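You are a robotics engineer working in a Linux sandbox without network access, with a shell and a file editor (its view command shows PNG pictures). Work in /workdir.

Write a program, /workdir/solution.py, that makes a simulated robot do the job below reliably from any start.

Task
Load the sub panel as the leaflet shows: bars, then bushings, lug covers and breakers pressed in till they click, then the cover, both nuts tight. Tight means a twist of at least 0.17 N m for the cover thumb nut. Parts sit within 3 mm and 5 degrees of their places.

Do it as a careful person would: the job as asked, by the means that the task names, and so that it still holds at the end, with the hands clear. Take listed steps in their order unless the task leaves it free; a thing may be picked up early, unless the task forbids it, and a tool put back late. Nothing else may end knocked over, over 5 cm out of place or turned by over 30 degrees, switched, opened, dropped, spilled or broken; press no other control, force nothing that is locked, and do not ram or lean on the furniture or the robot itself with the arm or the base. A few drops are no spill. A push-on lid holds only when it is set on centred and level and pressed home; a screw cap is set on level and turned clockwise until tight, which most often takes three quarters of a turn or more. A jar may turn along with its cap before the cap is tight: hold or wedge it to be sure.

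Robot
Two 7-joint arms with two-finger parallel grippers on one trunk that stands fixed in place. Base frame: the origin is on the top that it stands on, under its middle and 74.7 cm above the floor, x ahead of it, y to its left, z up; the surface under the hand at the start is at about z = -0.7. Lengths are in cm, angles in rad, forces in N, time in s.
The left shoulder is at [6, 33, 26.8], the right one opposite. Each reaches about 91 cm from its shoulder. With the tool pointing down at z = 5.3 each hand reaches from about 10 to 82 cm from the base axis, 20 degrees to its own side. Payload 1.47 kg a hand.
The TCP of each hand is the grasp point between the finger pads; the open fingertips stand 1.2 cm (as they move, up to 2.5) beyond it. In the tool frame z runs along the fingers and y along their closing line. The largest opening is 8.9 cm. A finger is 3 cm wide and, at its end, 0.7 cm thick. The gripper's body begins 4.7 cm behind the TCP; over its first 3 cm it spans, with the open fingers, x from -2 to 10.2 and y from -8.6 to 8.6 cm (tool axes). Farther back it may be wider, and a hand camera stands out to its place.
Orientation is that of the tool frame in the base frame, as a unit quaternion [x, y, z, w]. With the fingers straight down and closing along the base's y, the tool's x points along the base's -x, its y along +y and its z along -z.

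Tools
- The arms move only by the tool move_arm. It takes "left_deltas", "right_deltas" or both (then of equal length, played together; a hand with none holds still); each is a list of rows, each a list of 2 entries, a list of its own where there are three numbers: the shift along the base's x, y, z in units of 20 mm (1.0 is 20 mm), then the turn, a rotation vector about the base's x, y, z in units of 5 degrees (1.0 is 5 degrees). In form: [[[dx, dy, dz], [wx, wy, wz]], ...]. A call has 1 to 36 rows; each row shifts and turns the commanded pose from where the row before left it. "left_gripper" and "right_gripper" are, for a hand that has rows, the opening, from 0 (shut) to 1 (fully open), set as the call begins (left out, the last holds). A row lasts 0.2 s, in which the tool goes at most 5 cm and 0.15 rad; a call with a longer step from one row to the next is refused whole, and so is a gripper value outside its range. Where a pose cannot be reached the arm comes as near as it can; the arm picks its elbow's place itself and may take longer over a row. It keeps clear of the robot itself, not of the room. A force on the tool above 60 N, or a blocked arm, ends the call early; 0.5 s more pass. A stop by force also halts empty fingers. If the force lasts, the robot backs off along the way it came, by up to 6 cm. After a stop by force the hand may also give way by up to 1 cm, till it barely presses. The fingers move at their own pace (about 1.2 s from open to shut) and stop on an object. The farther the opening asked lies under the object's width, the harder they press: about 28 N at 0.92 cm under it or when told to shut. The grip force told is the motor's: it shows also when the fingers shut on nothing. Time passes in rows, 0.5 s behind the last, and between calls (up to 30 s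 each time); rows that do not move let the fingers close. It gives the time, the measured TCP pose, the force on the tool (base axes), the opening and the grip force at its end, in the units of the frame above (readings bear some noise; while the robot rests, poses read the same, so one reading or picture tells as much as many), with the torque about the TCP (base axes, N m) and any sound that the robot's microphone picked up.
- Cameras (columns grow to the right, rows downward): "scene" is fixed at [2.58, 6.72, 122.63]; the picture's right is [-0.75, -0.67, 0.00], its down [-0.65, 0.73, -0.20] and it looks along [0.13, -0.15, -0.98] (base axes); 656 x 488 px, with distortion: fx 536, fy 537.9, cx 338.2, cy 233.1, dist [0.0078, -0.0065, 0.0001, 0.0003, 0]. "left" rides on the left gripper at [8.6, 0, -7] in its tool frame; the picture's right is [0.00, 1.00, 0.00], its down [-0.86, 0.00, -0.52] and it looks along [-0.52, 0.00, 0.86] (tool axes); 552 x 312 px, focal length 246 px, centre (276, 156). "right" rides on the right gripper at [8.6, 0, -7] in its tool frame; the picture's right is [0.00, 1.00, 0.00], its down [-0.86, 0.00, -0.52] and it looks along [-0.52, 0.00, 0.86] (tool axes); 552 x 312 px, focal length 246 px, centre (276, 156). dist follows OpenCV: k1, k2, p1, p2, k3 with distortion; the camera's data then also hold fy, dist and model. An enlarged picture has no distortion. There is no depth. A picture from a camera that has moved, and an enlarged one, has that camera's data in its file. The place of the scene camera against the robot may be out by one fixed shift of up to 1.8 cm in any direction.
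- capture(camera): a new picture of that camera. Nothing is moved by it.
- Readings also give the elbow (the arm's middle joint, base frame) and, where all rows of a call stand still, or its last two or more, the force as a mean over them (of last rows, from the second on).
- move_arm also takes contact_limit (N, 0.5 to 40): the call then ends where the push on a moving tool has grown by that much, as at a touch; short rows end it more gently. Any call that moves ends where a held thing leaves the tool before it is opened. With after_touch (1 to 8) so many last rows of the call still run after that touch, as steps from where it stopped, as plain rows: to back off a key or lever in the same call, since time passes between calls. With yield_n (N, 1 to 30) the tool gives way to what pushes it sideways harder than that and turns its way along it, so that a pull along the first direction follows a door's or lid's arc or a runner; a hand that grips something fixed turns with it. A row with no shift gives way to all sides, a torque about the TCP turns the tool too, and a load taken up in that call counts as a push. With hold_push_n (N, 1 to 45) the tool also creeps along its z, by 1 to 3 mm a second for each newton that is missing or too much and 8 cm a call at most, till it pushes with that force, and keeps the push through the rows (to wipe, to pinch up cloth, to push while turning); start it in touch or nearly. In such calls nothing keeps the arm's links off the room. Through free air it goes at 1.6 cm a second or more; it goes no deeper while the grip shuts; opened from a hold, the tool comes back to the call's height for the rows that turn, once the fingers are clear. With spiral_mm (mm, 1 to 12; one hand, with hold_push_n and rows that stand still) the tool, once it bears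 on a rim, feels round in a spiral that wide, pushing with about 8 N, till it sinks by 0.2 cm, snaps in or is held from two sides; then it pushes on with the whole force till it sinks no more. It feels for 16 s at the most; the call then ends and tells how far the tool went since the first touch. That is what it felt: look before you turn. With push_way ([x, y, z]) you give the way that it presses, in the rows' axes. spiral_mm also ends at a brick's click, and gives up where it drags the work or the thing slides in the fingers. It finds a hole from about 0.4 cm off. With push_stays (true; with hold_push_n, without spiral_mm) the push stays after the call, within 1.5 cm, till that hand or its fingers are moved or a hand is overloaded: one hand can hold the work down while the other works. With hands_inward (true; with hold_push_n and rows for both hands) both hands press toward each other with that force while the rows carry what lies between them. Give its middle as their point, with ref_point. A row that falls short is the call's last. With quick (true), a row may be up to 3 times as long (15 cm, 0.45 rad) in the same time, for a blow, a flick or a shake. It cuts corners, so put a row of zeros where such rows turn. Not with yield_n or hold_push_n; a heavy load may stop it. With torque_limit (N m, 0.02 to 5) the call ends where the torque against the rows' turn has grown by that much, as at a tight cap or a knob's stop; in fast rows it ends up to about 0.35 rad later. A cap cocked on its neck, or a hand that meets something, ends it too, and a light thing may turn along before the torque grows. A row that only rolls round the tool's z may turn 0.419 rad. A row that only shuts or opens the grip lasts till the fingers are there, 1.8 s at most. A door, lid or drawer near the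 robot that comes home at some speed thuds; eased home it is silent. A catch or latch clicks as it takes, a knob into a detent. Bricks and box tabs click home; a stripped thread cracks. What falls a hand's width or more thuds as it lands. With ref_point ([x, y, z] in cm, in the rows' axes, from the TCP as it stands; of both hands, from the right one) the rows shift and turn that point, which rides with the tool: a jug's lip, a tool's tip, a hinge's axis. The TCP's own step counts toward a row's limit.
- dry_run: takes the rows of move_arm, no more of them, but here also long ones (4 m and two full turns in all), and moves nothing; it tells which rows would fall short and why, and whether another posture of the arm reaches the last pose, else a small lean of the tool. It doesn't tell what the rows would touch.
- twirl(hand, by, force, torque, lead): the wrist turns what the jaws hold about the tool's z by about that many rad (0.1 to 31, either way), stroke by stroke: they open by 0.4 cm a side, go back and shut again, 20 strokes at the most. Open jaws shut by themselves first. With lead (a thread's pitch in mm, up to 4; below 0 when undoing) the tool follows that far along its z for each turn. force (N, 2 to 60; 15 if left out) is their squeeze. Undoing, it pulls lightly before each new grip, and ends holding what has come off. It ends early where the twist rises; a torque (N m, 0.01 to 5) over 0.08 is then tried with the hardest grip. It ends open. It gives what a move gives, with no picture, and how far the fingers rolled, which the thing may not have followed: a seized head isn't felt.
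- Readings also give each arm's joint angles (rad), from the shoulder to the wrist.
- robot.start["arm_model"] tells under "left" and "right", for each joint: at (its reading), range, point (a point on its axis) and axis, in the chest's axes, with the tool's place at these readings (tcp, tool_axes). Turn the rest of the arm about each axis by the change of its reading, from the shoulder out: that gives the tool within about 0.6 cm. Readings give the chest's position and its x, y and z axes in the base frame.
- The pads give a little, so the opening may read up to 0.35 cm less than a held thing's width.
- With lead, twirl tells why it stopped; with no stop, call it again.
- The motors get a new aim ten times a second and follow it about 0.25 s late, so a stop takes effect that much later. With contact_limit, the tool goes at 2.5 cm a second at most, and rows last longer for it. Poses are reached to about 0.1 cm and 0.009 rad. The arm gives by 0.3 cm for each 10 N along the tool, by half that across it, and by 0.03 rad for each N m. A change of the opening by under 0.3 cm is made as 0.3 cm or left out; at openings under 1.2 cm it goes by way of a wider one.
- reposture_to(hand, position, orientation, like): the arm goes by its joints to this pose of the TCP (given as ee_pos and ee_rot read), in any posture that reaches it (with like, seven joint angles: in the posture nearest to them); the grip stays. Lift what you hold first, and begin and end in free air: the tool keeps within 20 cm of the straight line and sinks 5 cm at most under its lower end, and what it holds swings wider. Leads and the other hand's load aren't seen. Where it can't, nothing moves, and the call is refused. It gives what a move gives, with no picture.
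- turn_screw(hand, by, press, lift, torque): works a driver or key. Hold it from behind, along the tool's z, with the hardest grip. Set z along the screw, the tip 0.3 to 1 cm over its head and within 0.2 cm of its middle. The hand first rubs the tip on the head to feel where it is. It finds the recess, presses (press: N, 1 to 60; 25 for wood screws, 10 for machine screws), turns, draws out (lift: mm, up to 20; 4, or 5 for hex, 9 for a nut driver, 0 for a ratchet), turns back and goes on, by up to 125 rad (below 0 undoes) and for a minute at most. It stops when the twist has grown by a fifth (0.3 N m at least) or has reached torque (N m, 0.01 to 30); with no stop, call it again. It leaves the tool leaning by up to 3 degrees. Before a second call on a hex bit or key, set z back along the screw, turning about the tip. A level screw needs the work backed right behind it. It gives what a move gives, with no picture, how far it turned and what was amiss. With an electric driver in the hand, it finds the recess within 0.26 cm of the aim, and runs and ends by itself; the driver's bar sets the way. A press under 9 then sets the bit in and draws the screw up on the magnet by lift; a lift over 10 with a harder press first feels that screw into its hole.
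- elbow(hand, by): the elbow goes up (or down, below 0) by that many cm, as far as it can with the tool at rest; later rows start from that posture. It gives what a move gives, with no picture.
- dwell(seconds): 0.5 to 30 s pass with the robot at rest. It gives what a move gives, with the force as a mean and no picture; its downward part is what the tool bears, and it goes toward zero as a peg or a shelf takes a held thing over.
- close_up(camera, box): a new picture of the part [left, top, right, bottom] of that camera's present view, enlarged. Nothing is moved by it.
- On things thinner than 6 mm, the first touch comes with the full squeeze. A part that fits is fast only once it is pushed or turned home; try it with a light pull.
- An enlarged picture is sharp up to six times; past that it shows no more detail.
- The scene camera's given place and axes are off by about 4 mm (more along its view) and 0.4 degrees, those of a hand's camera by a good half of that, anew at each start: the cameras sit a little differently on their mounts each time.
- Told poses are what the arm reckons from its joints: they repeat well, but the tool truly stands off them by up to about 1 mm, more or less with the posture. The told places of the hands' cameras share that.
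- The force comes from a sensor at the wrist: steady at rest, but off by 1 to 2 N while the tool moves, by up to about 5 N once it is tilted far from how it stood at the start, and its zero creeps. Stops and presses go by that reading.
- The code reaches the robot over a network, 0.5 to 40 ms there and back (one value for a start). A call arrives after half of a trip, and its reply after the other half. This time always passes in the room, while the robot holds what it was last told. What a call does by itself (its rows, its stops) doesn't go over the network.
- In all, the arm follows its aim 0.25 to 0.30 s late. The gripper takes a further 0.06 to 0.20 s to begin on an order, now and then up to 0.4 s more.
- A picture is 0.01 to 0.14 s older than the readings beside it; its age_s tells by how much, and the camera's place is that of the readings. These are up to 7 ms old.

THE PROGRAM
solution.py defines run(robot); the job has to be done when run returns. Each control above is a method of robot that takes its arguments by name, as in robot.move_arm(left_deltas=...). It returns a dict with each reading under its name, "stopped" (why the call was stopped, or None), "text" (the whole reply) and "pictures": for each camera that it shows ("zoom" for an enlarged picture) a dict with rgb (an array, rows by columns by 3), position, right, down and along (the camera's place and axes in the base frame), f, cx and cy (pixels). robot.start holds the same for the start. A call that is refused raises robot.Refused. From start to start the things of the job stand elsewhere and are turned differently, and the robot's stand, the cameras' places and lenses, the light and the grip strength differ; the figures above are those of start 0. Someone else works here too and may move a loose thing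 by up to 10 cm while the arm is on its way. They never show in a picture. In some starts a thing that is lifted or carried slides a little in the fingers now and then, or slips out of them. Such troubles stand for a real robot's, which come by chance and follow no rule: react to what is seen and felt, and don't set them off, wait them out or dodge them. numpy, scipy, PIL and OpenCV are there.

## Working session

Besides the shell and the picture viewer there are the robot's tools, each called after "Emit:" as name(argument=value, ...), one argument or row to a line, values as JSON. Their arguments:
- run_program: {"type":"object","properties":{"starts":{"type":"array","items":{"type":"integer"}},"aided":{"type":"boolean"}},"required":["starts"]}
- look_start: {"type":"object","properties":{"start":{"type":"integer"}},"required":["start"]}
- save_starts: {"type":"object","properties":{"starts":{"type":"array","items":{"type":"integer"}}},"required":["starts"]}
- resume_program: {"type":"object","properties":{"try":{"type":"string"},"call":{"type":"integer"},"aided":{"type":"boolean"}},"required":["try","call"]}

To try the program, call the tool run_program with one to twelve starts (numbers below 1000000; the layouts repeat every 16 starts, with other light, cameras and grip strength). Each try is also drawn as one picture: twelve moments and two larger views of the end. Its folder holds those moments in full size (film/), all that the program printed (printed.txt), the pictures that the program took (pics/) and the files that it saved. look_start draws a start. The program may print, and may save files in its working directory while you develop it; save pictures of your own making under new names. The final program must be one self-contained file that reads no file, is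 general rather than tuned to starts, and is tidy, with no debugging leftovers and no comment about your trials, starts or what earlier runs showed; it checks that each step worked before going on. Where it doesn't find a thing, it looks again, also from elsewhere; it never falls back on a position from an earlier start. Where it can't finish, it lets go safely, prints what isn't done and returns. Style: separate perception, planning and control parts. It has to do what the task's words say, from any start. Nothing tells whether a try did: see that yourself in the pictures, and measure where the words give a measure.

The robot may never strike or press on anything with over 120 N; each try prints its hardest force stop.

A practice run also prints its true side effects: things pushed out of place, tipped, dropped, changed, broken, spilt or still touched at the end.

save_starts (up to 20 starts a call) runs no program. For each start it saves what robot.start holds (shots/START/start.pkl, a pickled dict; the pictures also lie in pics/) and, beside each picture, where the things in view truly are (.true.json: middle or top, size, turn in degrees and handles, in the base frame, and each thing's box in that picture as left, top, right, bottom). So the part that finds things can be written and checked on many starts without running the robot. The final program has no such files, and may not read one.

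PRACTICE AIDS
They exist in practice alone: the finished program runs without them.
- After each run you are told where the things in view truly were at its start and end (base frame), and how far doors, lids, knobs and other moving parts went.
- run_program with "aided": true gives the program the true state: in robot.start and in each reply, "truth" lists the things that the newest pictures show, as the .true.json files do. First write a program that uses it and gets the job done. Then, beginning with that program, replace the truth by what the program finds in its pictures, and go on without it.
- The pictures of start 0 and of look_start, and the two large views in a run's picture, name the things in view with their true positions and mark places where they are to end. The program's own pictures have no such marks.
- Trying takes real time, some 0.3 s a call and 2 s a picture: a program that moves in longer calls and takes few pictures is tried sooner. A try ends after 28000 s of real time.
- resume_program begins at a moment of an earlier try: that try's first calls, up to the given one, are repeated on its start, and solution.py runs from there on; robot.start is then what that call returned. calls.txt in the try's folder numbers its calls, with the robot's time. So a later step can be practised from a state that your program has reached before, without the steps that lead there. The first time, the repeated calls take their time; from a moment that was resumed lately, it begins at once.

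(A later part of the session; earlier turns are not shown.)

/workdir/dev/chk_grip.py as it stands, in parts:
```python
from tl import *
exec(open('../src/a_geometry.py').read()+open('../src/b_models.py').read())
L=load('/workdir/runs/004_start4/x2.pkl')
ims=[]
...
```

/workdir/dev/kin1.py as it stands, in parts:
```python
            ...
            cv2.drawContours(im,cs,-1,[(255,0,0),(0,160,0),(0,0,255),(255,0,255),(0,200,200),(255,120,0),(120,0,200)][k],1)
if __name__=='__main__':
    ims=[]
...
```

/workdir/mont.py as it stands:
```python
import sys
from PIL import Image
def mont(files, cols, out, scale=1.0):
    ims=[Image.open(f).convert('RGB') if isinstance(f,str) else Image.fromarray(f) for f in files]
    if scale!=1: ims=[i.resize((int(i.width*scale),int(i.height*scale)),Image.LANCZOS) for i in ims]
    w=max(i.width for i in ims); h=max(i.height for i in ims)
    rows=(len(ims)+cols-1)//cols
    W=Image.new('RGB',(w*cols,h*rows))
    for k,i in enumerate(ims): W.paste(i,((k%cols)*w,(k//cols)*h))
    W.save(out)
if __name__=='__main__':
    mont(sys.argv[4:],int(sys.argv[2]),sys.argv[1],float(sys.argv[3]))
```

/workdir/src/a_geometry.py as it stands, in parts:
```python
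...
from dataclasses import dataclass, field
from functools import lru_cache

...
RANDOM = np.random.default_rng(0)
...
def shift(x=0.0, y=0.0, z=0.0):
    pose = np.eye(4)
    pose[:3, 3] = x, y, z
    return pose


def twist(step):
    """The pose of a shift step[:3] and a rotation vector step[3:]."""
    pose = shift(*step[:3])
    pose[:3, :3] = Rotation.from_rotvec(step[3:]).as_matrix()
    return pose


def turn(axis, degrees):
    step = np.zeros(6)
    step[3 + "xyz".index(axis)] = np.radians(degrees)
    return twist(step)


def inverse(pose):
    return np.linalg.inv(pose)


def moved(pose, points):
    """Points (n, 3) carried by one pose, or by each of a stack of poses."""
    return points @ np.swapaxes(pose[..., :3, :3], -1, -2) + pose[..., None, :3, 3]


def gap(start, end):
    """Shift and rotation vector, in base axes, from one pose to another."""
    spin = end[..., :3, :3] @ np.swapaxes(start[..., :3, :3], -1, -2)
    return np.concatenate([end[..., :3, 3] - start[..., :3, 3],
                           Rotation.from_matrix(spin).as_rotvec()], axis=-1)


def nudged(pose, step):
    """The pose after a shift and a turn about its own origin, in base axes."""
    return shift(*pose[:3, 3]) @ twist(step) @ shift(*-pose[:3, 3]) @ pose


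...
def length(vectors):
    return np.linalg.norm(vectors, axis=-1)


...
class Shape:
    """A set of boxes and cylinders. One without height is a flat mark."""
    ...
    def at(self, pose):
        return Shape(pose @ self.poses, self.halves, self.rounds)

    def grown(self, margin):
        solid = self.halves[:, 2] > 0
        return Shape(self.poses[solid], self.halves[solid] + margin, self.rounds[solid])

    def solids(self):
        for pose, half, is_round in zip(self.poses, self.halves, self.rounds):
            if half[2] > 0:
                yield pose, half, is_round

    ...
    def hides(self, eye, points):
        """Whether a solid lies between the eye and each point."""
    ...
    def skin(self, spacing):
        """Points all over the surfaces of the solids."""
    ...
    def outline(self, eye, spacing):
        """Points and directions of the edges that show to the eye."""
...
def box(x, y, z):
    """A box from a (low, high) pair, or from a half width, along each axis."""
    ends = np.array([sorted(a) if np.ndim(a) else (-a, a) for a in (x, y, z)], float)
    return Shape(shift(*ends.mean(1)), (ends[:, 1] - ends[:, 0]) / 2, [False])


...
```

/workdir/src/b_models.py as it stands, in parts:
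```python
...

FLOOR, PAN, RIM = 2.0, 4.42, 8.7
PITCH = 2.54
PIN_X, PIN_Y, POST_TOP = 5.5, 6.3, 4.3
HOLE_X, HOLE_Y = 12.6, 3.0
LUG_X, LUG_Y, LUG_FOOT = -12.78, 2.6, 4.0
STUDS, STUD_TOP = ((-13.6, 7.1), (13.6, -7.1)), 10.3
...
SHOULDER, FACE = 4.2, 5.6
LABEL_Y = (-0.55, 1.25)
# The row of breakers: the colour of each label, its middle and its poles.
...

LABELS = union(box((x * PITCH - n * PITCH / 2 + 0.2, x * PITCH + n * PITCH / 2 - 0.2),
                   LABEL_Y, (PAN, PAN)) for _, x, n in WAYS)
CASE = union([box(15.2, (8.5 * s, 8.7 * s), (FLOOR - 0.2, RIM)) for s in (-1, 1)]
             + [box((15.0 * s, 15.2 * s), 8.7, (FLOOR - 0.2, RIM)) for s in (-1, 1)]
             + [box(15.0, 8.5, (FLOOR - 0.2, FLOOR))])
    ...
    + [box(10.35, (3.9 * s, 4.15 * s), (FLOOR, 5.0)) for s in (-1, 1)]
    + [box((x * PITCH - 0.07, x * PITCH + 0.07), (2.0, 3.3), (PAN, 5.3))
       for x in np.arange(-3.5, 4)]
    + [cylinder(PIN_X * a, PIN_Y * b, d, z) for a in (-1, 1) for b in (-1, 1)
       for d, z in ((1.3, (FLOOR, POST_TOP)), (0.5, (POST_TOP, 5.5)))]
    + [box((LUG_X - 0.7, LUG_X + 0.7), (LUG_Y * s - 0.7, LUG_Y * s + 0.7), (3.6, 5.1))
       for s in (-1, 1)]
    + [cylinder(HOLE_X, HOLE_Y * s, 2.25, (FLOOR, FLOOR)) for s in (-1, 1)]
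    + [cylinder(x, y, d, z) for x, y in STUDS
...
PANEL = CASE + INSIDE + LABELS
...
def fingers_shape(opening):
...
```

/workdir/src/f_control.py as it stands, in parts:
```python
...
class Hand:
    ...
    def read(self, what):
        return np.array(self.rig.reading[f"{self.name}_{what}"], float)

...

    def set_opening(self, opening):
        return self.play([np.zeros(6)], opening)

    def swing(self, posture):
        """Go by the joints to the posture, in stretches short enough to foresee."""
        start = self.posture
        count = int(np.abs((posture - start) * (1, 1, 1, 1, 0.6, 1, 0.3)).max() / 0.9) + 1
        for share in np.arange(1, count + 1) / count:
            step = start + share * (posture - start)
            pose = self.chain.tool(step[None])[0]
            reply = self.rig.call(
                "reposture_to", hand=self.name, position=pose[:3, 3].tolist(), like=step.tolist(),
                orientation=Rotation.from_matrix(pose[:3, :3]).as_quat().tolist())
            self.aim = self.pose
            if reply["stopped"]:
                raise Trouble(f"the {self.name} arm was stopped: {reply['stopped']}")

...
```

```bash
cd /workdir; cat > src/c1_vision.py <<'E'
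# =============================================================================
# Perception: pictures, and models fitted to their edges
# =============================================================================

class View:
    """A picture from a hand's camera, and where it was taken from."""

    def __init__(self, shot, lens_fix, tool, opening):
        self.rgb, self.lens_fix, self.tool = shot["rgb"], lens_fix, tool
        self.told = shift(*shot["position"])
        axes = np.transpose([shot["right"], shot["down"], shot["along"]])
        self.told[:3, :3] = Rotation.from_matrix(axes).as_matrix()
        self.focal, self.centre = shot["f"], np.array([shot["cx"], shot["cy"]]) - 0.5
        self.fingers = fingers_shape(opening).grown(0.15).at(tool)

    @property
    def camera(self):
        return self.told @ self.lens_fix

    @property
    def eye(self):
        return self.camera[:3, 3]

    @cached_property
    def smooth(self):
        """The picture with its grain evened out and its shadows lifted."""
        return np.log(cv2.GaussianBlur(self.rgb.astype(np.float32), (0, 0), 0.8) + 25)

    @cached_property
    def grain(self):
        """The slope that a faint edge has to beat."""
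        return 2.5 * float(np.median(length(self.smooth[::3, 2:] - self.smooth[::3, :-2]))) + 0.01

    def project(self, points):
        camera = self.camera
        local = (points - camera[:3, 3]) @ camera[:3, :3]
        return self.centre + self.focal * local[..., :2] / np.maximum(local[..., 2:], 1e-3)

    def rays(self, pixels):
        local = (pixels - self.centre) / self.focal
        return np.concatenate([local, np.ones_like(local[..., :1])], -1) @ self.camera[:3, :3].T

    def on_level(self, pixels, height):
        """The points at that height which the pixels show."""
        rays = self.rays(pixels)
        return self.eye + rays * (height - self.eye[2]) / np.minimum(rays[..., 2:], -1e-3)

    def scale(self, point):
        """Pixels to the cm at a point."""
        return self.focal / max(1.0, (point - self.eye) @ self.camera[:3, 2])

    def frames(self, pixels, border=3):
        return ((pixels > border) & (pixels < np.array(self.rgb.shape[1::-1]) - border - 1)).all(-1)

    def sees(self, points, blockers=Shape()):
        seen = self.frames(self.project(points))
        seen[seen] = ~(self.fingers + blockers).hides(self.eye, points[seen])
        return seen

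    def colours(self, points):
        return sample(self.rgb, self.project(points)[None])[0].astype(float)

    def covered(self, shape):
        """A mask of the pixels that the solids cover."""
        mask = np.zeros(self.rgb.shape[:2], np.uint8)
        for solid in shape.solids():
            points = Shape(*solid).skin(max(solid[1].min(), solid[1].max() / 4))
            points = points[(points - self.eye) @ self.camera[:3, 2] > 2]
            if len(points):
                cv2.fillConvexPoly(mask, cv2.convexHull(np.int32(self.project(points).round())), 1)
        return mask.astype(bool)


def sample(image, pixels):
    """The image between its pixels, at an array (rows, columns, 2) of places."""
    return cv2.remap(image, pixels.astype(np.float32), None, cv2.INTER_LINEAR,
                     borderMode=cv2.BORDER_REPLICATE)


def edge_normals(view, points, tangents):
    """Where edge points show in the view, and the direction across each edge."""
    pixels = view.project(points)
    along = view.project(points + 0.05 * tangents) - pixels
    along /= length(along)[..., None] + 1e-9
    return pixels, along[..., ::-1] * (1, -1)


def visible_edges(view, shape, pose, blockers, spacing):
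    """Edge points and their directions, in the shape's frame, that the view shows."""
    points, tangents = shape.outline(moved(inverse(pose), view.eye[None])[0], spacing)
    seen = view.sees(moved(pose, points), blockers)
    return points[seen], tangents[seen]


def nearest_edges(view, pixels, normals, reach):
    """How far along its normal the likeliest edge lies from each pixel, and how clear it is."""
    steps = np.arange(-int(2 * reach) - 3, int(2 * reach) + 4) / 2
    line = pixels[:, None] + steps[:, None] * normals[:, None]
    aside = normals[:, None, ::-1] * (1.5, -1.5)
    profile = sum(sample(view.smooth, line + k * aside) for k in (-1, 0, 1)) / 3
    slope = length(profile[:, 4:] - profile[:, :-4])
    before, here, after = slope[:, :-2], slope[:, 1:-1], slope[:, 2:]
    clear = np.where((here >= before) & (here > after), here ** 2 / (here ** 2 + view.grain ** 2), 0)
    best = np.argmax(clear * here ** 0.3 * np.exp(-(steps[3:-3] / reach) ** 2), axis=1)
    before, here, after, clear = (a[np.arange(len(best)), best] for a in (before, here, after, clear))
    between = 0.25 * (after - before) / np.maximum(2 * here - before - after, 1e-6)
    return steps[3:-3][best] + np.clip(between, -0.25, 0.25), clear


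def edge_equations(view, pose, points, tangents, reach):
    """For each edge point: its miss in pixels, its weight, and how pose and lens move it."""
    placed, camera = moved(pose, points), view.camera
    pixels, normals = edge_normals(view, placed, tangents @ pose[:3, :3].T)
    misses, clear = nearest_edges(view, pixels, normals, reach)
    local = (placed - camera[:3, 3]) @ camera[:3, :3]
    across = np.concatenate([normals, -(normals * local[:, :2] / local[:, 2:]).sum(1)[:, None]], 1)
    across *= view.focal / local[:, 2:]
    pull = across @ camera[:3, :3].T
    by_pose = np.concatenate([pull, np.cross(placed - pose[:3, 3], pull)], 1)
    by_lens = -np.concatenate([across, np.cross(local, across)], 1)
    return misses, clear, by_pose, by_lens


def robust_step(slopes, misses, weights, reach, drift, leeway):
    """The step that explains the misses best, where going far beyond the leeway costs."""
    step, stiffness = np.zeros(len(leeway)), 1 / np.maximum(leeway, 1e-5) ** 2
    for width in (reach, reach / 2, reach / 3):
        trust = weights / (1 + ((misses - slopes @ step) / width) ** 2) ** 2
        normal = slopes.T @ (slopes * trust[:, None]) + np.diag(stiffness)
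        step = np.linalg.solve(normal, slopes.T @ (trust * misses) - stiffness * drift)
    return step


def fit(shape, pose, views, leeway, blockers=Shape(), reach=0.4, spacing=0.3, prior=None):
    """Draw a pose onto the edges in the views, from up to about reach cm away.

    The leeway tells how far it may go from the prior along and about each base
    axis. Gives the pose and the share of its edges that the views bear out.
    """
    prior, support = pose if prior is None else prior, 0.0
    for stage, share in enumerate((1, 0.7, 0.5, 0.35, 0.25, 0.15, 0.1)):
        if stage in (0, 3):
            edges = [(v, *visible_edges(v, shape, pose, blockers, spacing)) for v in views]
            edges = [e for e in edges if len(e[1]) > 3]
        if not edges:
            return pose, 0.0
        reaches = [max(1.5, share * reach * v.scale(pose[:3, 3])) for v, _, _ in edges]
        rows = [edge_equations(v, pose, p, t, r) for (v, p, t), r in zip(edges, reaches)]
        misses, clear, slopes, _ = map(np.concatenate, zip(*rows))
        pose = nudged(pose, robust_step(slopes, misses, clear, np.mean(reaches),
                                        gap(prior, pose), np.array(leeway, float)))
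        support = float(np.mean(clear * (np.abs(misses) < 1.3)))
    return pose, support


def edge_support(shape, poses, views, blockers=Shape(), blur=0.15, spacing=0.5):
    """How well the views bear out the edges at each of many poses that lie near the first."""
    total, count = np.zeros(len(poses)), 1e-9
    for view in views:
        points, tangents = visible_edges(view, shape, poses[0], blockers, spacing)
        if len(points) < 4:
            continue
        width = max(0.6, blur * view.scale(poses[0][:3, 3]))
        dx, dy = (cv2.Sobel(view.smooth, -1, *order) / 4 for order in ((1, 0), (0, 1)))
        xx, yy, xy = ((a * b).sum(2) for a, b in ((dx, dx), (dy, dy), (dx, dy)))
        doubled = np.dstack([xx - yy, 2 * xy]) / (xx + yy + 2 * view.grain ** 2)[..., None]
        doubled = cv2.GaussianBlur(doubled, (0, 0), width) * max(1, 0.8 * width)
        pixels, n = edge_normals(view, moved(poses, points),
                                 tangents @ np.swapaxes(poses[:, :3, :3], 1, 2))
        found = sample(doubled, pixels)
        total += ((found[..., 0] * (n[..., 0] ** 2 - n[..., 1] ** 2)
                   + found[..., 1] * 2 * n[..., 0] * n[..., 1]) * view.frames(pixels)).sum(1)
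        count += len(points)
    return total / count


def search(shape, pose, views, scatter, blockers=Shape(), blur=0.3, spacing=0.5):
    """The best pose among random ones about a guess, drawn ever closer."""
    guesses, scatter = pose[None], np.array(scatter, float)
    for share in (1, 0.4, 0.15):
        steps = RANDOM.uniform(-1, 1, (700, 6)) * scatter * share
        steps[0] = 0
        poses = guesses[np.arange(len(steps)) % len(guesses)].copy()
        poses[:, :3, :3] = Rotation.from_rotvec(steps[:, 3:]).as_matrix() @ poses[:, :3, :3]
        poses[:, :3, 3] += steps[:, :3]
        scores = edge_support(shape, poses, views, blockers, blur * share ** 0.5, spacing)
        guesses = poses[np.argsort(-scores)[:6]]
    return guesses[0]


def calibrate(pose, views):
    """Fit the panel's pose together with the way each camera sits on its hand."""
    fixes = list({id(v.lens_fix): v.lens_fix for v in views}.values())
    leeway = np.array([9, 9, 9, 0, 0, 1] + [0.3, 0.3, 0.3, 0.01, 0.01, 0.01] * len(fixes))
    for stage, reach in enumerate((0.7, 0.5, 0.4, 0.3, 0.25, 0.2, 0.15, 0.12, 0.1, 0.1)):
        if stage % 4 == 0:
            edges = [(v, *visible_edges(v, PANEL, pose, Shape(), 0.6)) for v in views]
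        rows, reaches = [], []
        for view, points, tangents in edges:
            if len(points) > 3:
                reaches.append(max(1.5, reach * view.scale(pose[:3, 3])))
                misses, clear, by_pose, by_lens = edge_equations(view, pose, points, tangents,
                                                                 reaches[-1])
                slopes = np.hstack([by_pose] + [by_lens * (f is view.lens_fix) for f in fixes])
                rows.append((slopes, misses, clear))
        drift = np.concatenate([np.zeros(6)] + [gap(np.eye(4), f) for f in fixes])
        step = robust_step(*map(np.concatenate, zip(*rows)), np.mean(reaches), drift, leeway)
        pose = nudged(pose, step[:6])
        for fix, change in zip(fixes, step[6:].reshape(-1, 6)):
            fix[:] = fix @ twist(change)
    return pose


E
sed -i 's/from functools import lru_cache/from functools import cached_property, lru_cache/' src/a_geometry.py
cat > dev/lib.py <<'E'
import sys,glob,pickle,time,json
sys.path.insert(0,'/workdir'); sys.path.insert(0,'/workdir/dev')
for _f in sorted(glob.glob('/workdir/src/[a-z]*.py')):
    exec(compile(open(_f).read(),_f,'exec'),globals())
from mont import mont
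np.set_printoptions(precision=3,suppress=True,linewidth=170)
def load(f): return pickle.load(open(f,'rb'))
def tool_of(st,h):
    T=shift(*st[h+'_ee_pos']); T[:3,:3]=Rotation.from_quat(st[h+'_ee_rot']).as_matrix(); return T
def views_of(L,fixes):
    out=[]
    for p in L:
        h=p['cam']; v=View(p,fixes[h],tool_of(p['st'],h),p['st'][h+'_opening']); v.tag=p.get('tag'); v.hand=h; v.st=p['st']; out.append(v)
    return out
def overlay(v,items,blockers=Shape(),s=2,spacing=0.25,crop=None):
    im=cv2.resize(v.rgb,None,fx=s,fy=s,interpolation=cv2.INTER_CUBIC)
    for shape,pose in items:
        p,t=visible_edges(v,shape,pose,blockers,spacing)
        if not len(p): continue
        uv,n=edge_normals(v,moved(pose,p),t@pose[:3,:3].T)
        m,c=nearest_edges(v,uv,n,2)
        for q,mm,cc in zip(uv,m,c):
            x,y=((q+0.5)*s-0.5).round().astype(int)
            cv2.circle(im,(int(x),int(y)),1,(0,255,0) if abs(mm)<1 and cc>0.5 else (255,0,255),-1)
    return im
def p6(T): return np.r_[T[:3,3],np.degrees(Rotation.from_matrix(T[:3,:3]).as_rotvec())]
E
cat > dev/t_cal.py <<'E'
from lib import *
fx={'left':np.eye(4),'right':np.eye(4)}
V=views_of(load('/workdir/runs/003_start4/x1.pkl'),fx)
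print([(v.tag,round(v.focal)) for v in V[:10]])
P=shift(31.5,3,-0.6)@turn('z',-90)
W=[v for v in V if v.focal<300]
t=time.time(); P=search(PANEL,P,W,(4,4,0.5,0,0,0.2),blur=0.8,spacing=1.5); print(p6(P),time.time()-t)
t=time.time(); P=calibrate(P,W); print(p6(P),p6(fx['right']),time.time()-t)
Z=[v for v in V if v.focal>300]
t=time.time(); P=calibrate(P,Z); print(p6(P),p6(fx['right']),time.time()-t)
P=calibrate(P,Z); print(p6(P),p6(fx['right']),time.time()-t)
pickle.dump((P,fx),open('/workdir/dev/cal4.pkl','wb'))
mont([overlay(v,[(PANEL,P)],s=2) for v in (Z[4],Z[13],Z[22],Z[31])],2,'/tmp/m.png',0.85)
E
cd dev; python3 t_cal.py
```

```text
[('v0', 246), ('v0', 1109), ('v0', 1110), ('v0', 1109), ('v0', 1108), ('v0', 1108), ('v0', 1108), ('v0', 1109), ('v0', 1110), ('v0', 1109)]
[ 31.489   0.02   -0.659   0.      0.    -89.581] 1.4882664680480957
[ 31.626   0.011  -0.616  -0.      0.    -88.376] [-0.001 -0.025  0.337 -0.594  0.202 -0.742] 0.41773509979248047
[ 31.639   0.002  -0.555   0.     -0.    -89.034] [ 0.142  0.088  0.38  -0.371 -0.023 -0.077] 2.7369754314422607
[ 31.638   0.001  -0.555   0.001  -0.001 -89.027] [ 0.14   0.087  0.38  -0.374 -0.02  -0.084] 5.292342662811279
```

View /tmp/m.png

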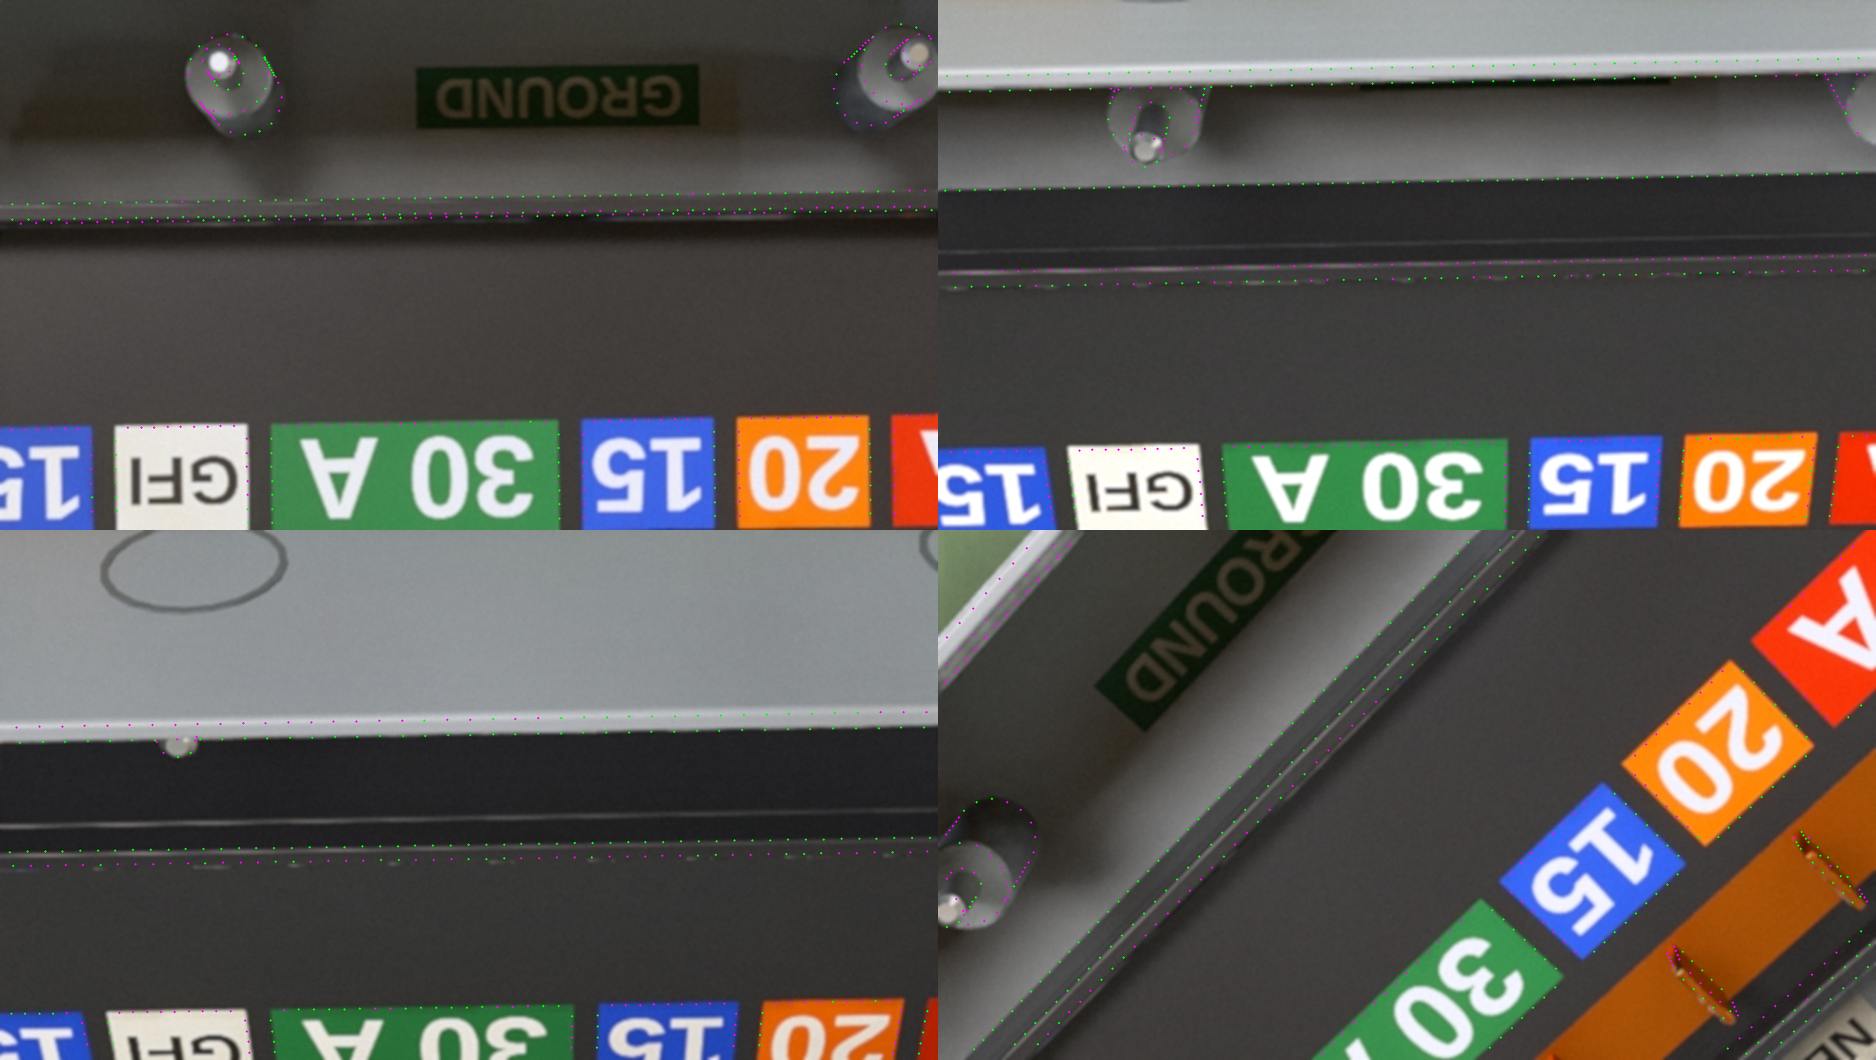

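```bash
cd /workdir; python3 - <<'E'
s=open('src/c1_vision.py').read()
s=s.replace('''        """The picture with its grain evened out and its shadows lifted."""
        return np.log(cv2.GaussianBlur(self.rgb.astype(np.float32), (0, 0), 0.8) + 25)''','''        return cv2.GaussianBlur(self.rgb.astype(np.float32), (0, 0), 0.8)''')
s=s.replace("self.smooth[::3, :-2]))) + 0.01","self.smooth[::3, :-2]))) + 2")
open('src/c1_vision.py','w').write(s)
E
cat > dev/dims.py <<'E'
from lib import *
def refine_solids(shape,obs,reach=0.12,blockers=Shape(),spacing=0.15,iters=3):
    """obs: list of (view,pose). per-solid face offsets"""
    shape=Shape(shape.poses.copy(),shape.halves.copy(),shape.rounds); info={}
    for it in range(iters):
      for k in range(len(shape.poses)):
        one=Shape(shape.poses[k],shape.halves[k],shape.rounds[k:k+1]); h=shape.halves[k]; A=[];M=[];W=[]
        for v,pose in obs:
            if not v.frames(v.project(moved(pose,one.skin(1.0) if h[2]>0 else shape.poses[k][None,:3,3])),-150).any(): continue
            p,t=visible_edges(v,one,pose,blockers+shape.grown(-0.03).at(pose),spacing)
            if len(p)<2: continue
            m,c,bp,_=edge_equations(v,pose,p,t,max(1.5,reach*v.scale(pose[:3,3])*0.8**it))
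            pull=bp[:,:3]@pose[:3,:3]@shape.poses[k][:3,:3]; l=moved(inverse(shape.poses[k]),p)
            if shape.rounds[k]:
                rad=l[:,:2]/h[0]
                J=np.c_[pull[:,:2],(pull[:,:2]*rad).sum(1),0*m,pull[:,2]*(l[:,2]<-h[2]+1e-4),pull[:,2]*(l[:,2]>h[2]-1e-4)]
            else:
                J=np.stack([pull[:,a]*(s*l[:,a]>h[a]-1e-4) for a in range(3) for s in (-1,1)],1)
            if h[2]==0: J[:,4]=0
            A.append(J);M.append(m);W.append(c)
        if not A: continue
        A,M,W=map(np.concatenate,(A,M,W))
        d=robust_step(A,M,W,4,np.zeros(6),np.ones(6)*0.05)
        if h[2]==0: d[4]=d[5]
        if shape.rounds[k]:
            c=np.r_[d[0],d[1],(d[4]+d[5])/2]; shape.halves[k]+=[d[2],d[2],(d[5]-d[4])/2]
        else:
            c=(d[1::2]+d[::2])/2; shape.halves[k]+=(d[1::2]-d[::2])/2
        shape.poses[k]=shape.poses[k]@shift(*c); info[k]=(np.abs(A)>5).T@W
    for k in range(len(shape.poses)):
        c,h=shape.poses[k][:3,3],shape.halves[k]
        n=info.get(k,np.zeros(6)).astype(int)
        if shape.rounds[k]: print(k,'cyl %.2f %.2f d %.2f z %.2f %.2f'%(c[0],c[1],2*h[0],c[2]-h[2],c[2]+h[2]),n)
        else: print(k,'box x %.2f %.2f y %.2f %.2f z %.2f %.2f'%tuple(np.c_[c-h,c+h].ravel()),n)
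    return shape
if __name__=='__main__':
    P,fx=load('/workdir/dev/cal4.pkl')
    V=views_of(load('/workdir/runs/003_start4/x1.pkl'),fx); Z=[v for v in V if v.focal>300]
    P=calibrate(P,Z); print(p6(P),p6(fx['right']))
    S=refine_solids(PANEL,[(v,P) for v in Z])
E
cd dev; time python3 dims.py
```

```text
[ 31.638   0.002  -0.565   0.002  -0.002 -89.09 ] [ 0.178  0.11   0.41  -0.318 -0.085 -0.033]
0 box x -15.22 15.19 y -8.74 -8.51 z 1.71 8.70 [  60   82 1922 1567  671 1698]
1 box x -15.20 15.20 y 8.50 8.76 z 1.89 8.73 [   0    0 1529  712  597 1228]
2 box x -15.22 -14.96 y -8.73 8.70 z 1.80 8.73 [428 430 197   0   0 752]
3 box x 14.99 15.25 y -8.70 8.70 z 1.76 8.70 [401 392  73   0  91 628]
4 box x -15.00 14.97 y -8.43 8.50 z 1.80 1.96 [   0  374  499 1001    0 1574]
5 box x -10.36 10.34 y -4.04 3.89 z 2.00 4.34 [289 371  38 397   0 946]
6 box x -13.55 -10.41 y -3.94 3.98 z 1.96 3.68 [ 25  57 220  99  78 252]
7 box x -10.28 10.32 y -4.14 -3.87 z 1.97 5.01 [  87   85 1371  719  289 1244]
8 box x -10.29 10.36 y 3.88 4.17 z 1.85 5.03 [  54   62  955  905    0 1629]
9 box x -8.92 -8.80 y 2.03 3.26 z 4.39 5.46 [111 173  80  47  42 106]
10 box x -6.39 -6.27 y 2.03 3.26 z 4.37 5.46 [112 169  70  39  29  75]
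11 box x -3.87 -3.75 y 2.05 3.23 z 4.37 5.48 [130 145  83  44  36  72]
12 box x -1.31 -1.22 y 2.04 3.21 z 4.34 5.40 [129 153  72  39  24  59]
13 box x 1.21 1.32 y 2.05 3.22 z 4.37 5.42 [134 150  54  29  26  58]
14 box x 3.75 3.86 y 2.04 3.20 z 4.34 5.39 [159  98  56  32  18  52]
15 box x 6.26 6.39 y 2.03 3.21 z 4.42 5.46 [171  92  77  52  42  81]
16 box x 8.79 8.92 y 2.03 3.22 z 4.42 5.44 [161  99  71  44  41  85]
17 cyl -5.49 -6.22 d 1.36 z 2.00 4.34 [281 257 297   0  21  79]
18 cyl -5.48 -6.25 d 0.46 z 4.31 5.41 [108  83 108   0   0  35]
19 cyl -5.46 6.31 d 1.37 z 1.98 4.31 [362 333 379   0  39 114]
20 cyl -5.48 6.31 d 0.49 z 4.40 5.44 [143 116 143   0  11  39]
21 cyl 5.48 -6.24 d 1.39 z 2.01 4.33 [292 299 312   0  21 101]
22 cyl 5.49 -6.25 d 0.46 z 4.36 5.44 [135 133 138   0  19  40]
23 cyl 5.50 6.30 d 1.36 z 2.01 4.32 [356 348 387   0  44 133]
24 cyl 5.49 6.30 d 0.46 z 4.39 5.44 [123 127 136   0  14  45]
25 box x -13.46 -12.07 y -3.27 -1.89 z 3.60 5.06 [ 82 133 111  99   0 176]
26 box x -13.45 -12.06 y 1.89 3.32 z 3.60 5.09 [ 72 112 100  63   0 161]
27 cyl 12.55 -2.98 d 2.20 z 2.01 2.01 [242 237 263   0   0 208]
28 cyl 12.55 2.98 d 2.19 z 2.03 2.03 [225 232 258   0   0 212]
29 cyl -13.55 7.10 d 1.41 z 1.98 8.68 [158 160 164   0  22  28]
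30 cyl -13.56 7.10 d 0.61 z 8.77 10.27 [40 41 44  0  6  7]
31 cyl 13.54 -7.06 d 1.42 z 2.05 8.74 [440 493 510   0  32  76]
32 cyl 13.54 -7.10 d 0.60 z 8.80 10.32 [125 125 134   0  19  32]
33 box x -9.93 -5.24 y -0.58 1.25 z 4.42 4.42 [ 82  81 206 163   0 410]
34 box x -4.87 -2.71 y -0.58 1.24 z 4.43 4.43 [ 81  82  97  69   0 242]
35 box x -2.34 -0.18 y -0.58 1.24 z 4.43 4.43 [ 81  81  97  69   0 230]
36 box x 0.20 4.88 y -0.58 1.23 z 4.43 4.43 [ 77  76 206 156   0 372]
37 box x 5.24 7.41 y -0.60 1.23 z 4.44 4.44 [ 76  78  97  91   0 260]
38 box x 7.78 9.94 y -0.59 1.22 z 4.45 4.45 [ 78  79  93  93   0 269]
real	0m7.829s
user	0m7.796s
sys	0m0.191s
```

```bash
cd /workdir; python3 - <<'E'
s=open('src/b_models.py').read()
s=s.replace("FLOOR, PAN, RIM = 2.0, 4.42, 8.7","FLOOR, PAN, RIM = 2.0, 4.4, 8.7")
s=s.replace("LABEL_Y = (-0.55, 1.25)","LABEL_Y = (-0.59, 1.23)")
s=s.replace("LUG_X, LUG_Y, LUG_FOOT = -12.78,","LUG_X, LUG_Y, LUG_FOOT = -12.8,")
s=s.replace("/ 2 + 0.2, x * PITCH + n * PITCH / 2 - 0.2)","/ 2 + 0.19, x * PITCH + n * PITCH / 2 - 0.19)")
s=s.replace("box(15.2, (8.5 * s, 8.7 * s), (FLOOR - 0.2, RIM))","box(15.25, (8.5 * s, 8.75 * s), (FLOOR - 0.2, RIM))")
s=s.replace("box((15.0 * s, 15.2 * s), 8.7, (FLOOR - 0.2, RIM))","box((15.0 * s, 15.25 * s), 8.75, (FLOOR - 0.2, RIM))")
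s=s.replace("x * PITCH - 0.07, x * PITCH + 0.07), (2.0, 3.3), (PAN, 5.3))","x * PITCH - 0.055, x * PITCH + 0.055), (2.03, 3.23), (PAN, 5.4))")
s=s.replace("((1.3, (FLOOR, POST_TOP))","((1.4, (FLOOR, POST_TOP))").replace("HOLE_Y * s, 2.25,","HOLE_Y * s, 2.2,")
open('src/b_models.py','w').write(s)
E
cd dev; time python3 dims.py
```

```text
[ 31.645   0.005  -0.552   0.002  -0.003 -89.056] [ 0.144  0.158  0.376 -0.23  -0.019 -0.073]
0 box x -15.29 15.18 y -8.77 -8.52 z 1.74 8.70 [  63   86 1944 1655  745 1725]
1 box x -15.25 15.25 y 8.52 8.79 z 1.73 8.69 [   0    0  937  712    0 1239]
2 box x -15.23 -14.97 y -8.75 8.75 z 1.88 8.74 [431 679 196   0 248 757]
3 box x 15.00 15.25 y -8.73 8.75 z 1.78 8.71 [399 400  86   0  89 624]
4 box x -14.95 14.99 y -8.46 8.50 z 1.80 1.93 [ 258  372  502 1006    0 1836]
5 box x -10.38 10.35 y -4.05 3.89 z 2.00 4.31 [300 370  42 415   0 977]
6 box x -13.55 -10.42 y -3.96 3.97 z 1.95 3.67 [ 25  56 219 101  70 251]
7 box x -10.30 10.33 y -4.14 -3.88 z 1.94 5.02 [  85   86 1386  736  279 1255]
8 box x -10.30 10.36 y 3.88 4.17 z 1.82 5.01 [  53   58  957  906    0 1607]
9 box x -8.93 -8.80 y 2.02 3.19 z 4.40 5.49 [109 174  80  51  42 103]
10 box x -6.40 -6.28 y 2.02 3.19 z 4.37 5.46 [114 169  71  41  29  75]
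11 box x -3.87 -3.75 y 2.04 3.20 z 4.38 5.49 [131 142  83  42  36  70]
12 box x -1.32 -1.22 y 2.04 3.19 z 4.36 5.44 [133 145  73  39  25  52]
13 box x 1.21 1.32 y 2.05 3.20 z 4.37 5.42 [134 150  53  30  26  57]
14 box x 3.75 3.86 y 2.03 3.19 z 4.33 5.39 [160  98  56  36  17  52]
15 box x 6.26 6.40 y 2.03 3.19 z 4.41 5.45 [169  93  75  52  42  82]
16 box x 8.80 8.93 y 2.02 3.19 z 4.41 5.43 [163  98  71  46  40  84]
17 cyl -5.48 -6.23 d 1.38 z 1.99 4.35 [289 263 306   0  20  85]
18 cyl -5.48 -6.26 d 0.46 z 4.34 5.41 [129 101 129   0  15  37]
19 cyl -5.47 6.31 d 1.37 z 1.96 4.29 [361 332 377   0  40 113]
20 cyl -5.48 6.30 d 0.49 z 4.40 5.43 [144 117 144   0  11  38]
21 cyl 5.49 -6.25 d 1.39 z 1.99 4.33 [305 302 324   0  22 106]
22 cyl 5.49 -6.26 d 0.46 z 4.35 5.43 [136 133 139   0  19  40]
23 cyl 5.50 6.30 d 1.36 z 1.99 4.31 [356 348 387   0  44 133]
24 cyl 5.50 6.30 d 0.46 z 4.38 5.43 [122 127 137   0  15  44]
25 box x -13.47 -12.08 y -3.28 -1.90 z 3.60 5.06 [ 80 132 111  97   0 177]
26 box x -13.49 -12.10 y 1.91 3.33 z 3.60 5.04 [ 70 118 111  68   0 151]
27 cyl 12.56 -2.98 d 2.19 z 1.99 1.99 [232 231 256   0   0 203]
28 cyl 12.56 2.98 d 2.19 z 2.01 2.01 [223 231 256   0   0 210]
29 cyl -13.57 7.10 d 1.41 z 1.97 8.68 [154 156 160   0  23  28]
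30 cyl -13.57 7.11 d 0.61 z 8.77 10.27 [38 39 41  0  5  7]
31 cyl 13.55 -7.07 d 1.42 z 2.03 8.75 [440 488 506   0  32  76]
32 cyl 13.55 -7.10 d 0.61 z 8.70 10.32 [113 113 118   0   0  29]
33 box x -9.94 -5.24 y -0.59 1.23 z 4.42 4.42 [ 82  81 206 164   0 409]
34 box x -4.87 -2.71 y -0.59 1.23 z 4.42 4.42 [ 81  81  97  69   0 241]
35 box x -2.34 -0.18 y -0.59 1.23 z 4.43 4.43 [ 81  81  97  69   0 230]
36 box x 0.20 4.88 y -0.59 1.22 z 4.43 4.43 [ 76  76 206 158   0 374]
37 box x 5.25 7.42 y -0.60 1.22 z 4.44 4.44 [ 77  78  97  92   0 259]
38 box x 7.79 9.95 y -0.60 1.22 z 4.44 4.44 [ 78  79  93  93   0 269]
real	0m7.719s
user	0m7.798s
sys	0m0.116s
```

```bash
cd /workdir/dev; cat > t_parts.py <<'E'
from dims import *
P,fx=load('/workdir/dev/cal4.pkl')
V=views_of(load('/workdir/runs/003_start4/x1.pkl'),fx); Z=[v for v in V if v.focal>300]
P=calibrate(P,Z); pickle.dump((P,fx),open('/workdir/dev/cal4.pkl','wb')); z0=P[2,3]
V=views_of(load('/workdir/runs/007_start4/x4.pkl'),fx)
tr={ (t['name'],tuple(t['centre'])):t for v in V for t in v.st.get('truth',[])} 
for t in tr.values(): print(t)
mont([v.rgb for v in V],4,'/tmp/m.png',0.85)
E
python3 t_parts.py; cat x4.py | tail -30
```

```text
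{'name': 'silver neutral bar', 'centre': [33.1, -47.7, 0.2], 'size': [14.0, 1.1, 1.6], 'yaw': 152.0, 'tilt': 0, 'foot_top_z': [-0.6, 1.0]}
{'name': 'copper ground bar', 'centre': [53.5, -38.9, 0.2], 'size': [14.0, 1.1, 1.6], 'yaw': -28.0, 'tilt': 0, 'foot_top_z': [-0.6, 1.0]}
{'name': 'gray panel cover', 'centre': [31.2, 44.5, 2.1], 'size': [31.0, 18.0, 2.6], 'yaw': 99.0, 'tilt': 0, 'foot_top_z': [0.8, 3.4]}
{'name': 'black double breaker', 'centre': [15.0, 6.6, 1.9], 'size': [5.0, 7.6, 6.6], 'yaw': -15.0, 'tilt': 90, 'foot_top_z': [-0.6, 4.4]}
{'name': 'gray single breaker', 'centre': [12.5, -4.8, 0.7], 'size': [2.5, 7.6, 6.6], 'yaw': 9.0, 'tilt': 90, 'foot_top_z': [-0.6, 1.9]}
{'name': 'black single breaker', 'centre': [47.8, -12.5, 0.7], 'size': [2.5, 7.6, 6.6], 'yaw': 44.0, 'tilt': 90, 'foot_top_z': [-0.6, 1.9]}
{'name': 'gray double breaker', 'centre': [57.8, -27.8, 1.9], 'size': [5.0, 7.6, 6.6], 'yaw': -46.0, 'tilt': 90, 'foot_top_z': [-0.6, 4.4]}
{'name': 'white single breaker', 'centre': [28.8, -29.9, 0.7], 'size': [2.5, 7.6, 6.6], 'yaw': -28.0, 'tilt': 90, 'foot_top_z': [-0.6, 1.9]}
{'name': 'black single breaker', 'centre': [41.1, -27.1, 0.7], 'size': [2.5, 7.6, 6.6], 'yaw': -128.0, 'tilt': 90, 'foot_top_z': [-0.6, 1.9]}
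{'name': 'black cable bushing', 'centre': [43.6, 16.6, 0.6], 'size': [2.9, 2.9, 2.3], 'yaw': -4.0, 'tilt': 0, 'foot_top_z': [-0.6, 1.7]}
{'name': 'yellow lug cover', 'centre': [48.2, 2.8, 0.5], 'size': [2.1, 2.1, 2.1], 'yaw': -122.0, 'tilt': 0, 'foot_top_z': [-0.6, 1.5]}
{'name': 'cover thumb nut', 'centre': [47.2, 34.2, 0.2], 'size': [2.7, 2.7, 1.5], 'yaw': -25.0, 'tilt': 0, 'foot_top_z': [-0.6, 0.9]}
{'name': 'black cable bushing', 'centre': [54.2, 5.1, 0.6], 'size': [2.9, 2.9, 2.3], 'yaw': -23.0, 'tilt': 0, 'foot_top_z': [-0.6, 1.7]}
{'name': 'yellow lug cover', 'centre': [49.3, 24.2, 0.5], 'size': [2.1, 2.1, 2.1], 'yaw': -166.0, 'tilt': 0, 'foot_top_z': [-0.6, 1.5]}
{'name': 'panel cover rest', 'centre': [32.1, 39.9, 0.1], 'size': [10.0, 22.0, 1.4], 'yaw': -85.0, 'tilt': 0, 'foot_top_z': [-0.6, 0.8]}
{'name': 'leaflet', 'centre': [68.2, -0.2, 12.7], 'size': [42.0, 19.3, 26.5], 'yaw': -90.0, 'tilt': 0, 'foot_top_z': [-0.6, 26.0]}
def run(robot):
    x=X(robot)
    x.goto('left',[35,40,32],DOWN)
    T=[28.8,-29.9,0.7]
    for yaw,tilt in ((0,31),(-28,-20),(-118,-20)):
        x.look('right',T,24,yaw,tilt)
        x.snap('right',(206,116,346,196),tag='white')
    x.goto('right',[36,-36,26],DOWN)
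    T=[41.1,-27.1,0.7]
    for yaw,tilt in ((0,31),(50,-20),(-38,-20)):
        x.look('right',T,24,yaw,tilt)
        x.snap('right',(206,116,346,196),tag='black')
    for T,yaw in (([33.1,-47.7,0.2],-118),([53.5,-38.9,0.2],-118)):
        for tilt in (31,-10):
            x.look('right',T,26,yaw,tilt)
            x.tiles('right',2,1,(196,133,356,179),tag='bar')
    T=[31.2,44.5,2.1]
    for yaw,tilt in ((9,31),(9,-10)):
        x.look('left',T,30,yaw,tilt)
        x.tiles('left',2,2,(116,66,436,246),tag='cover')
    x.save('x4.pkl')
```

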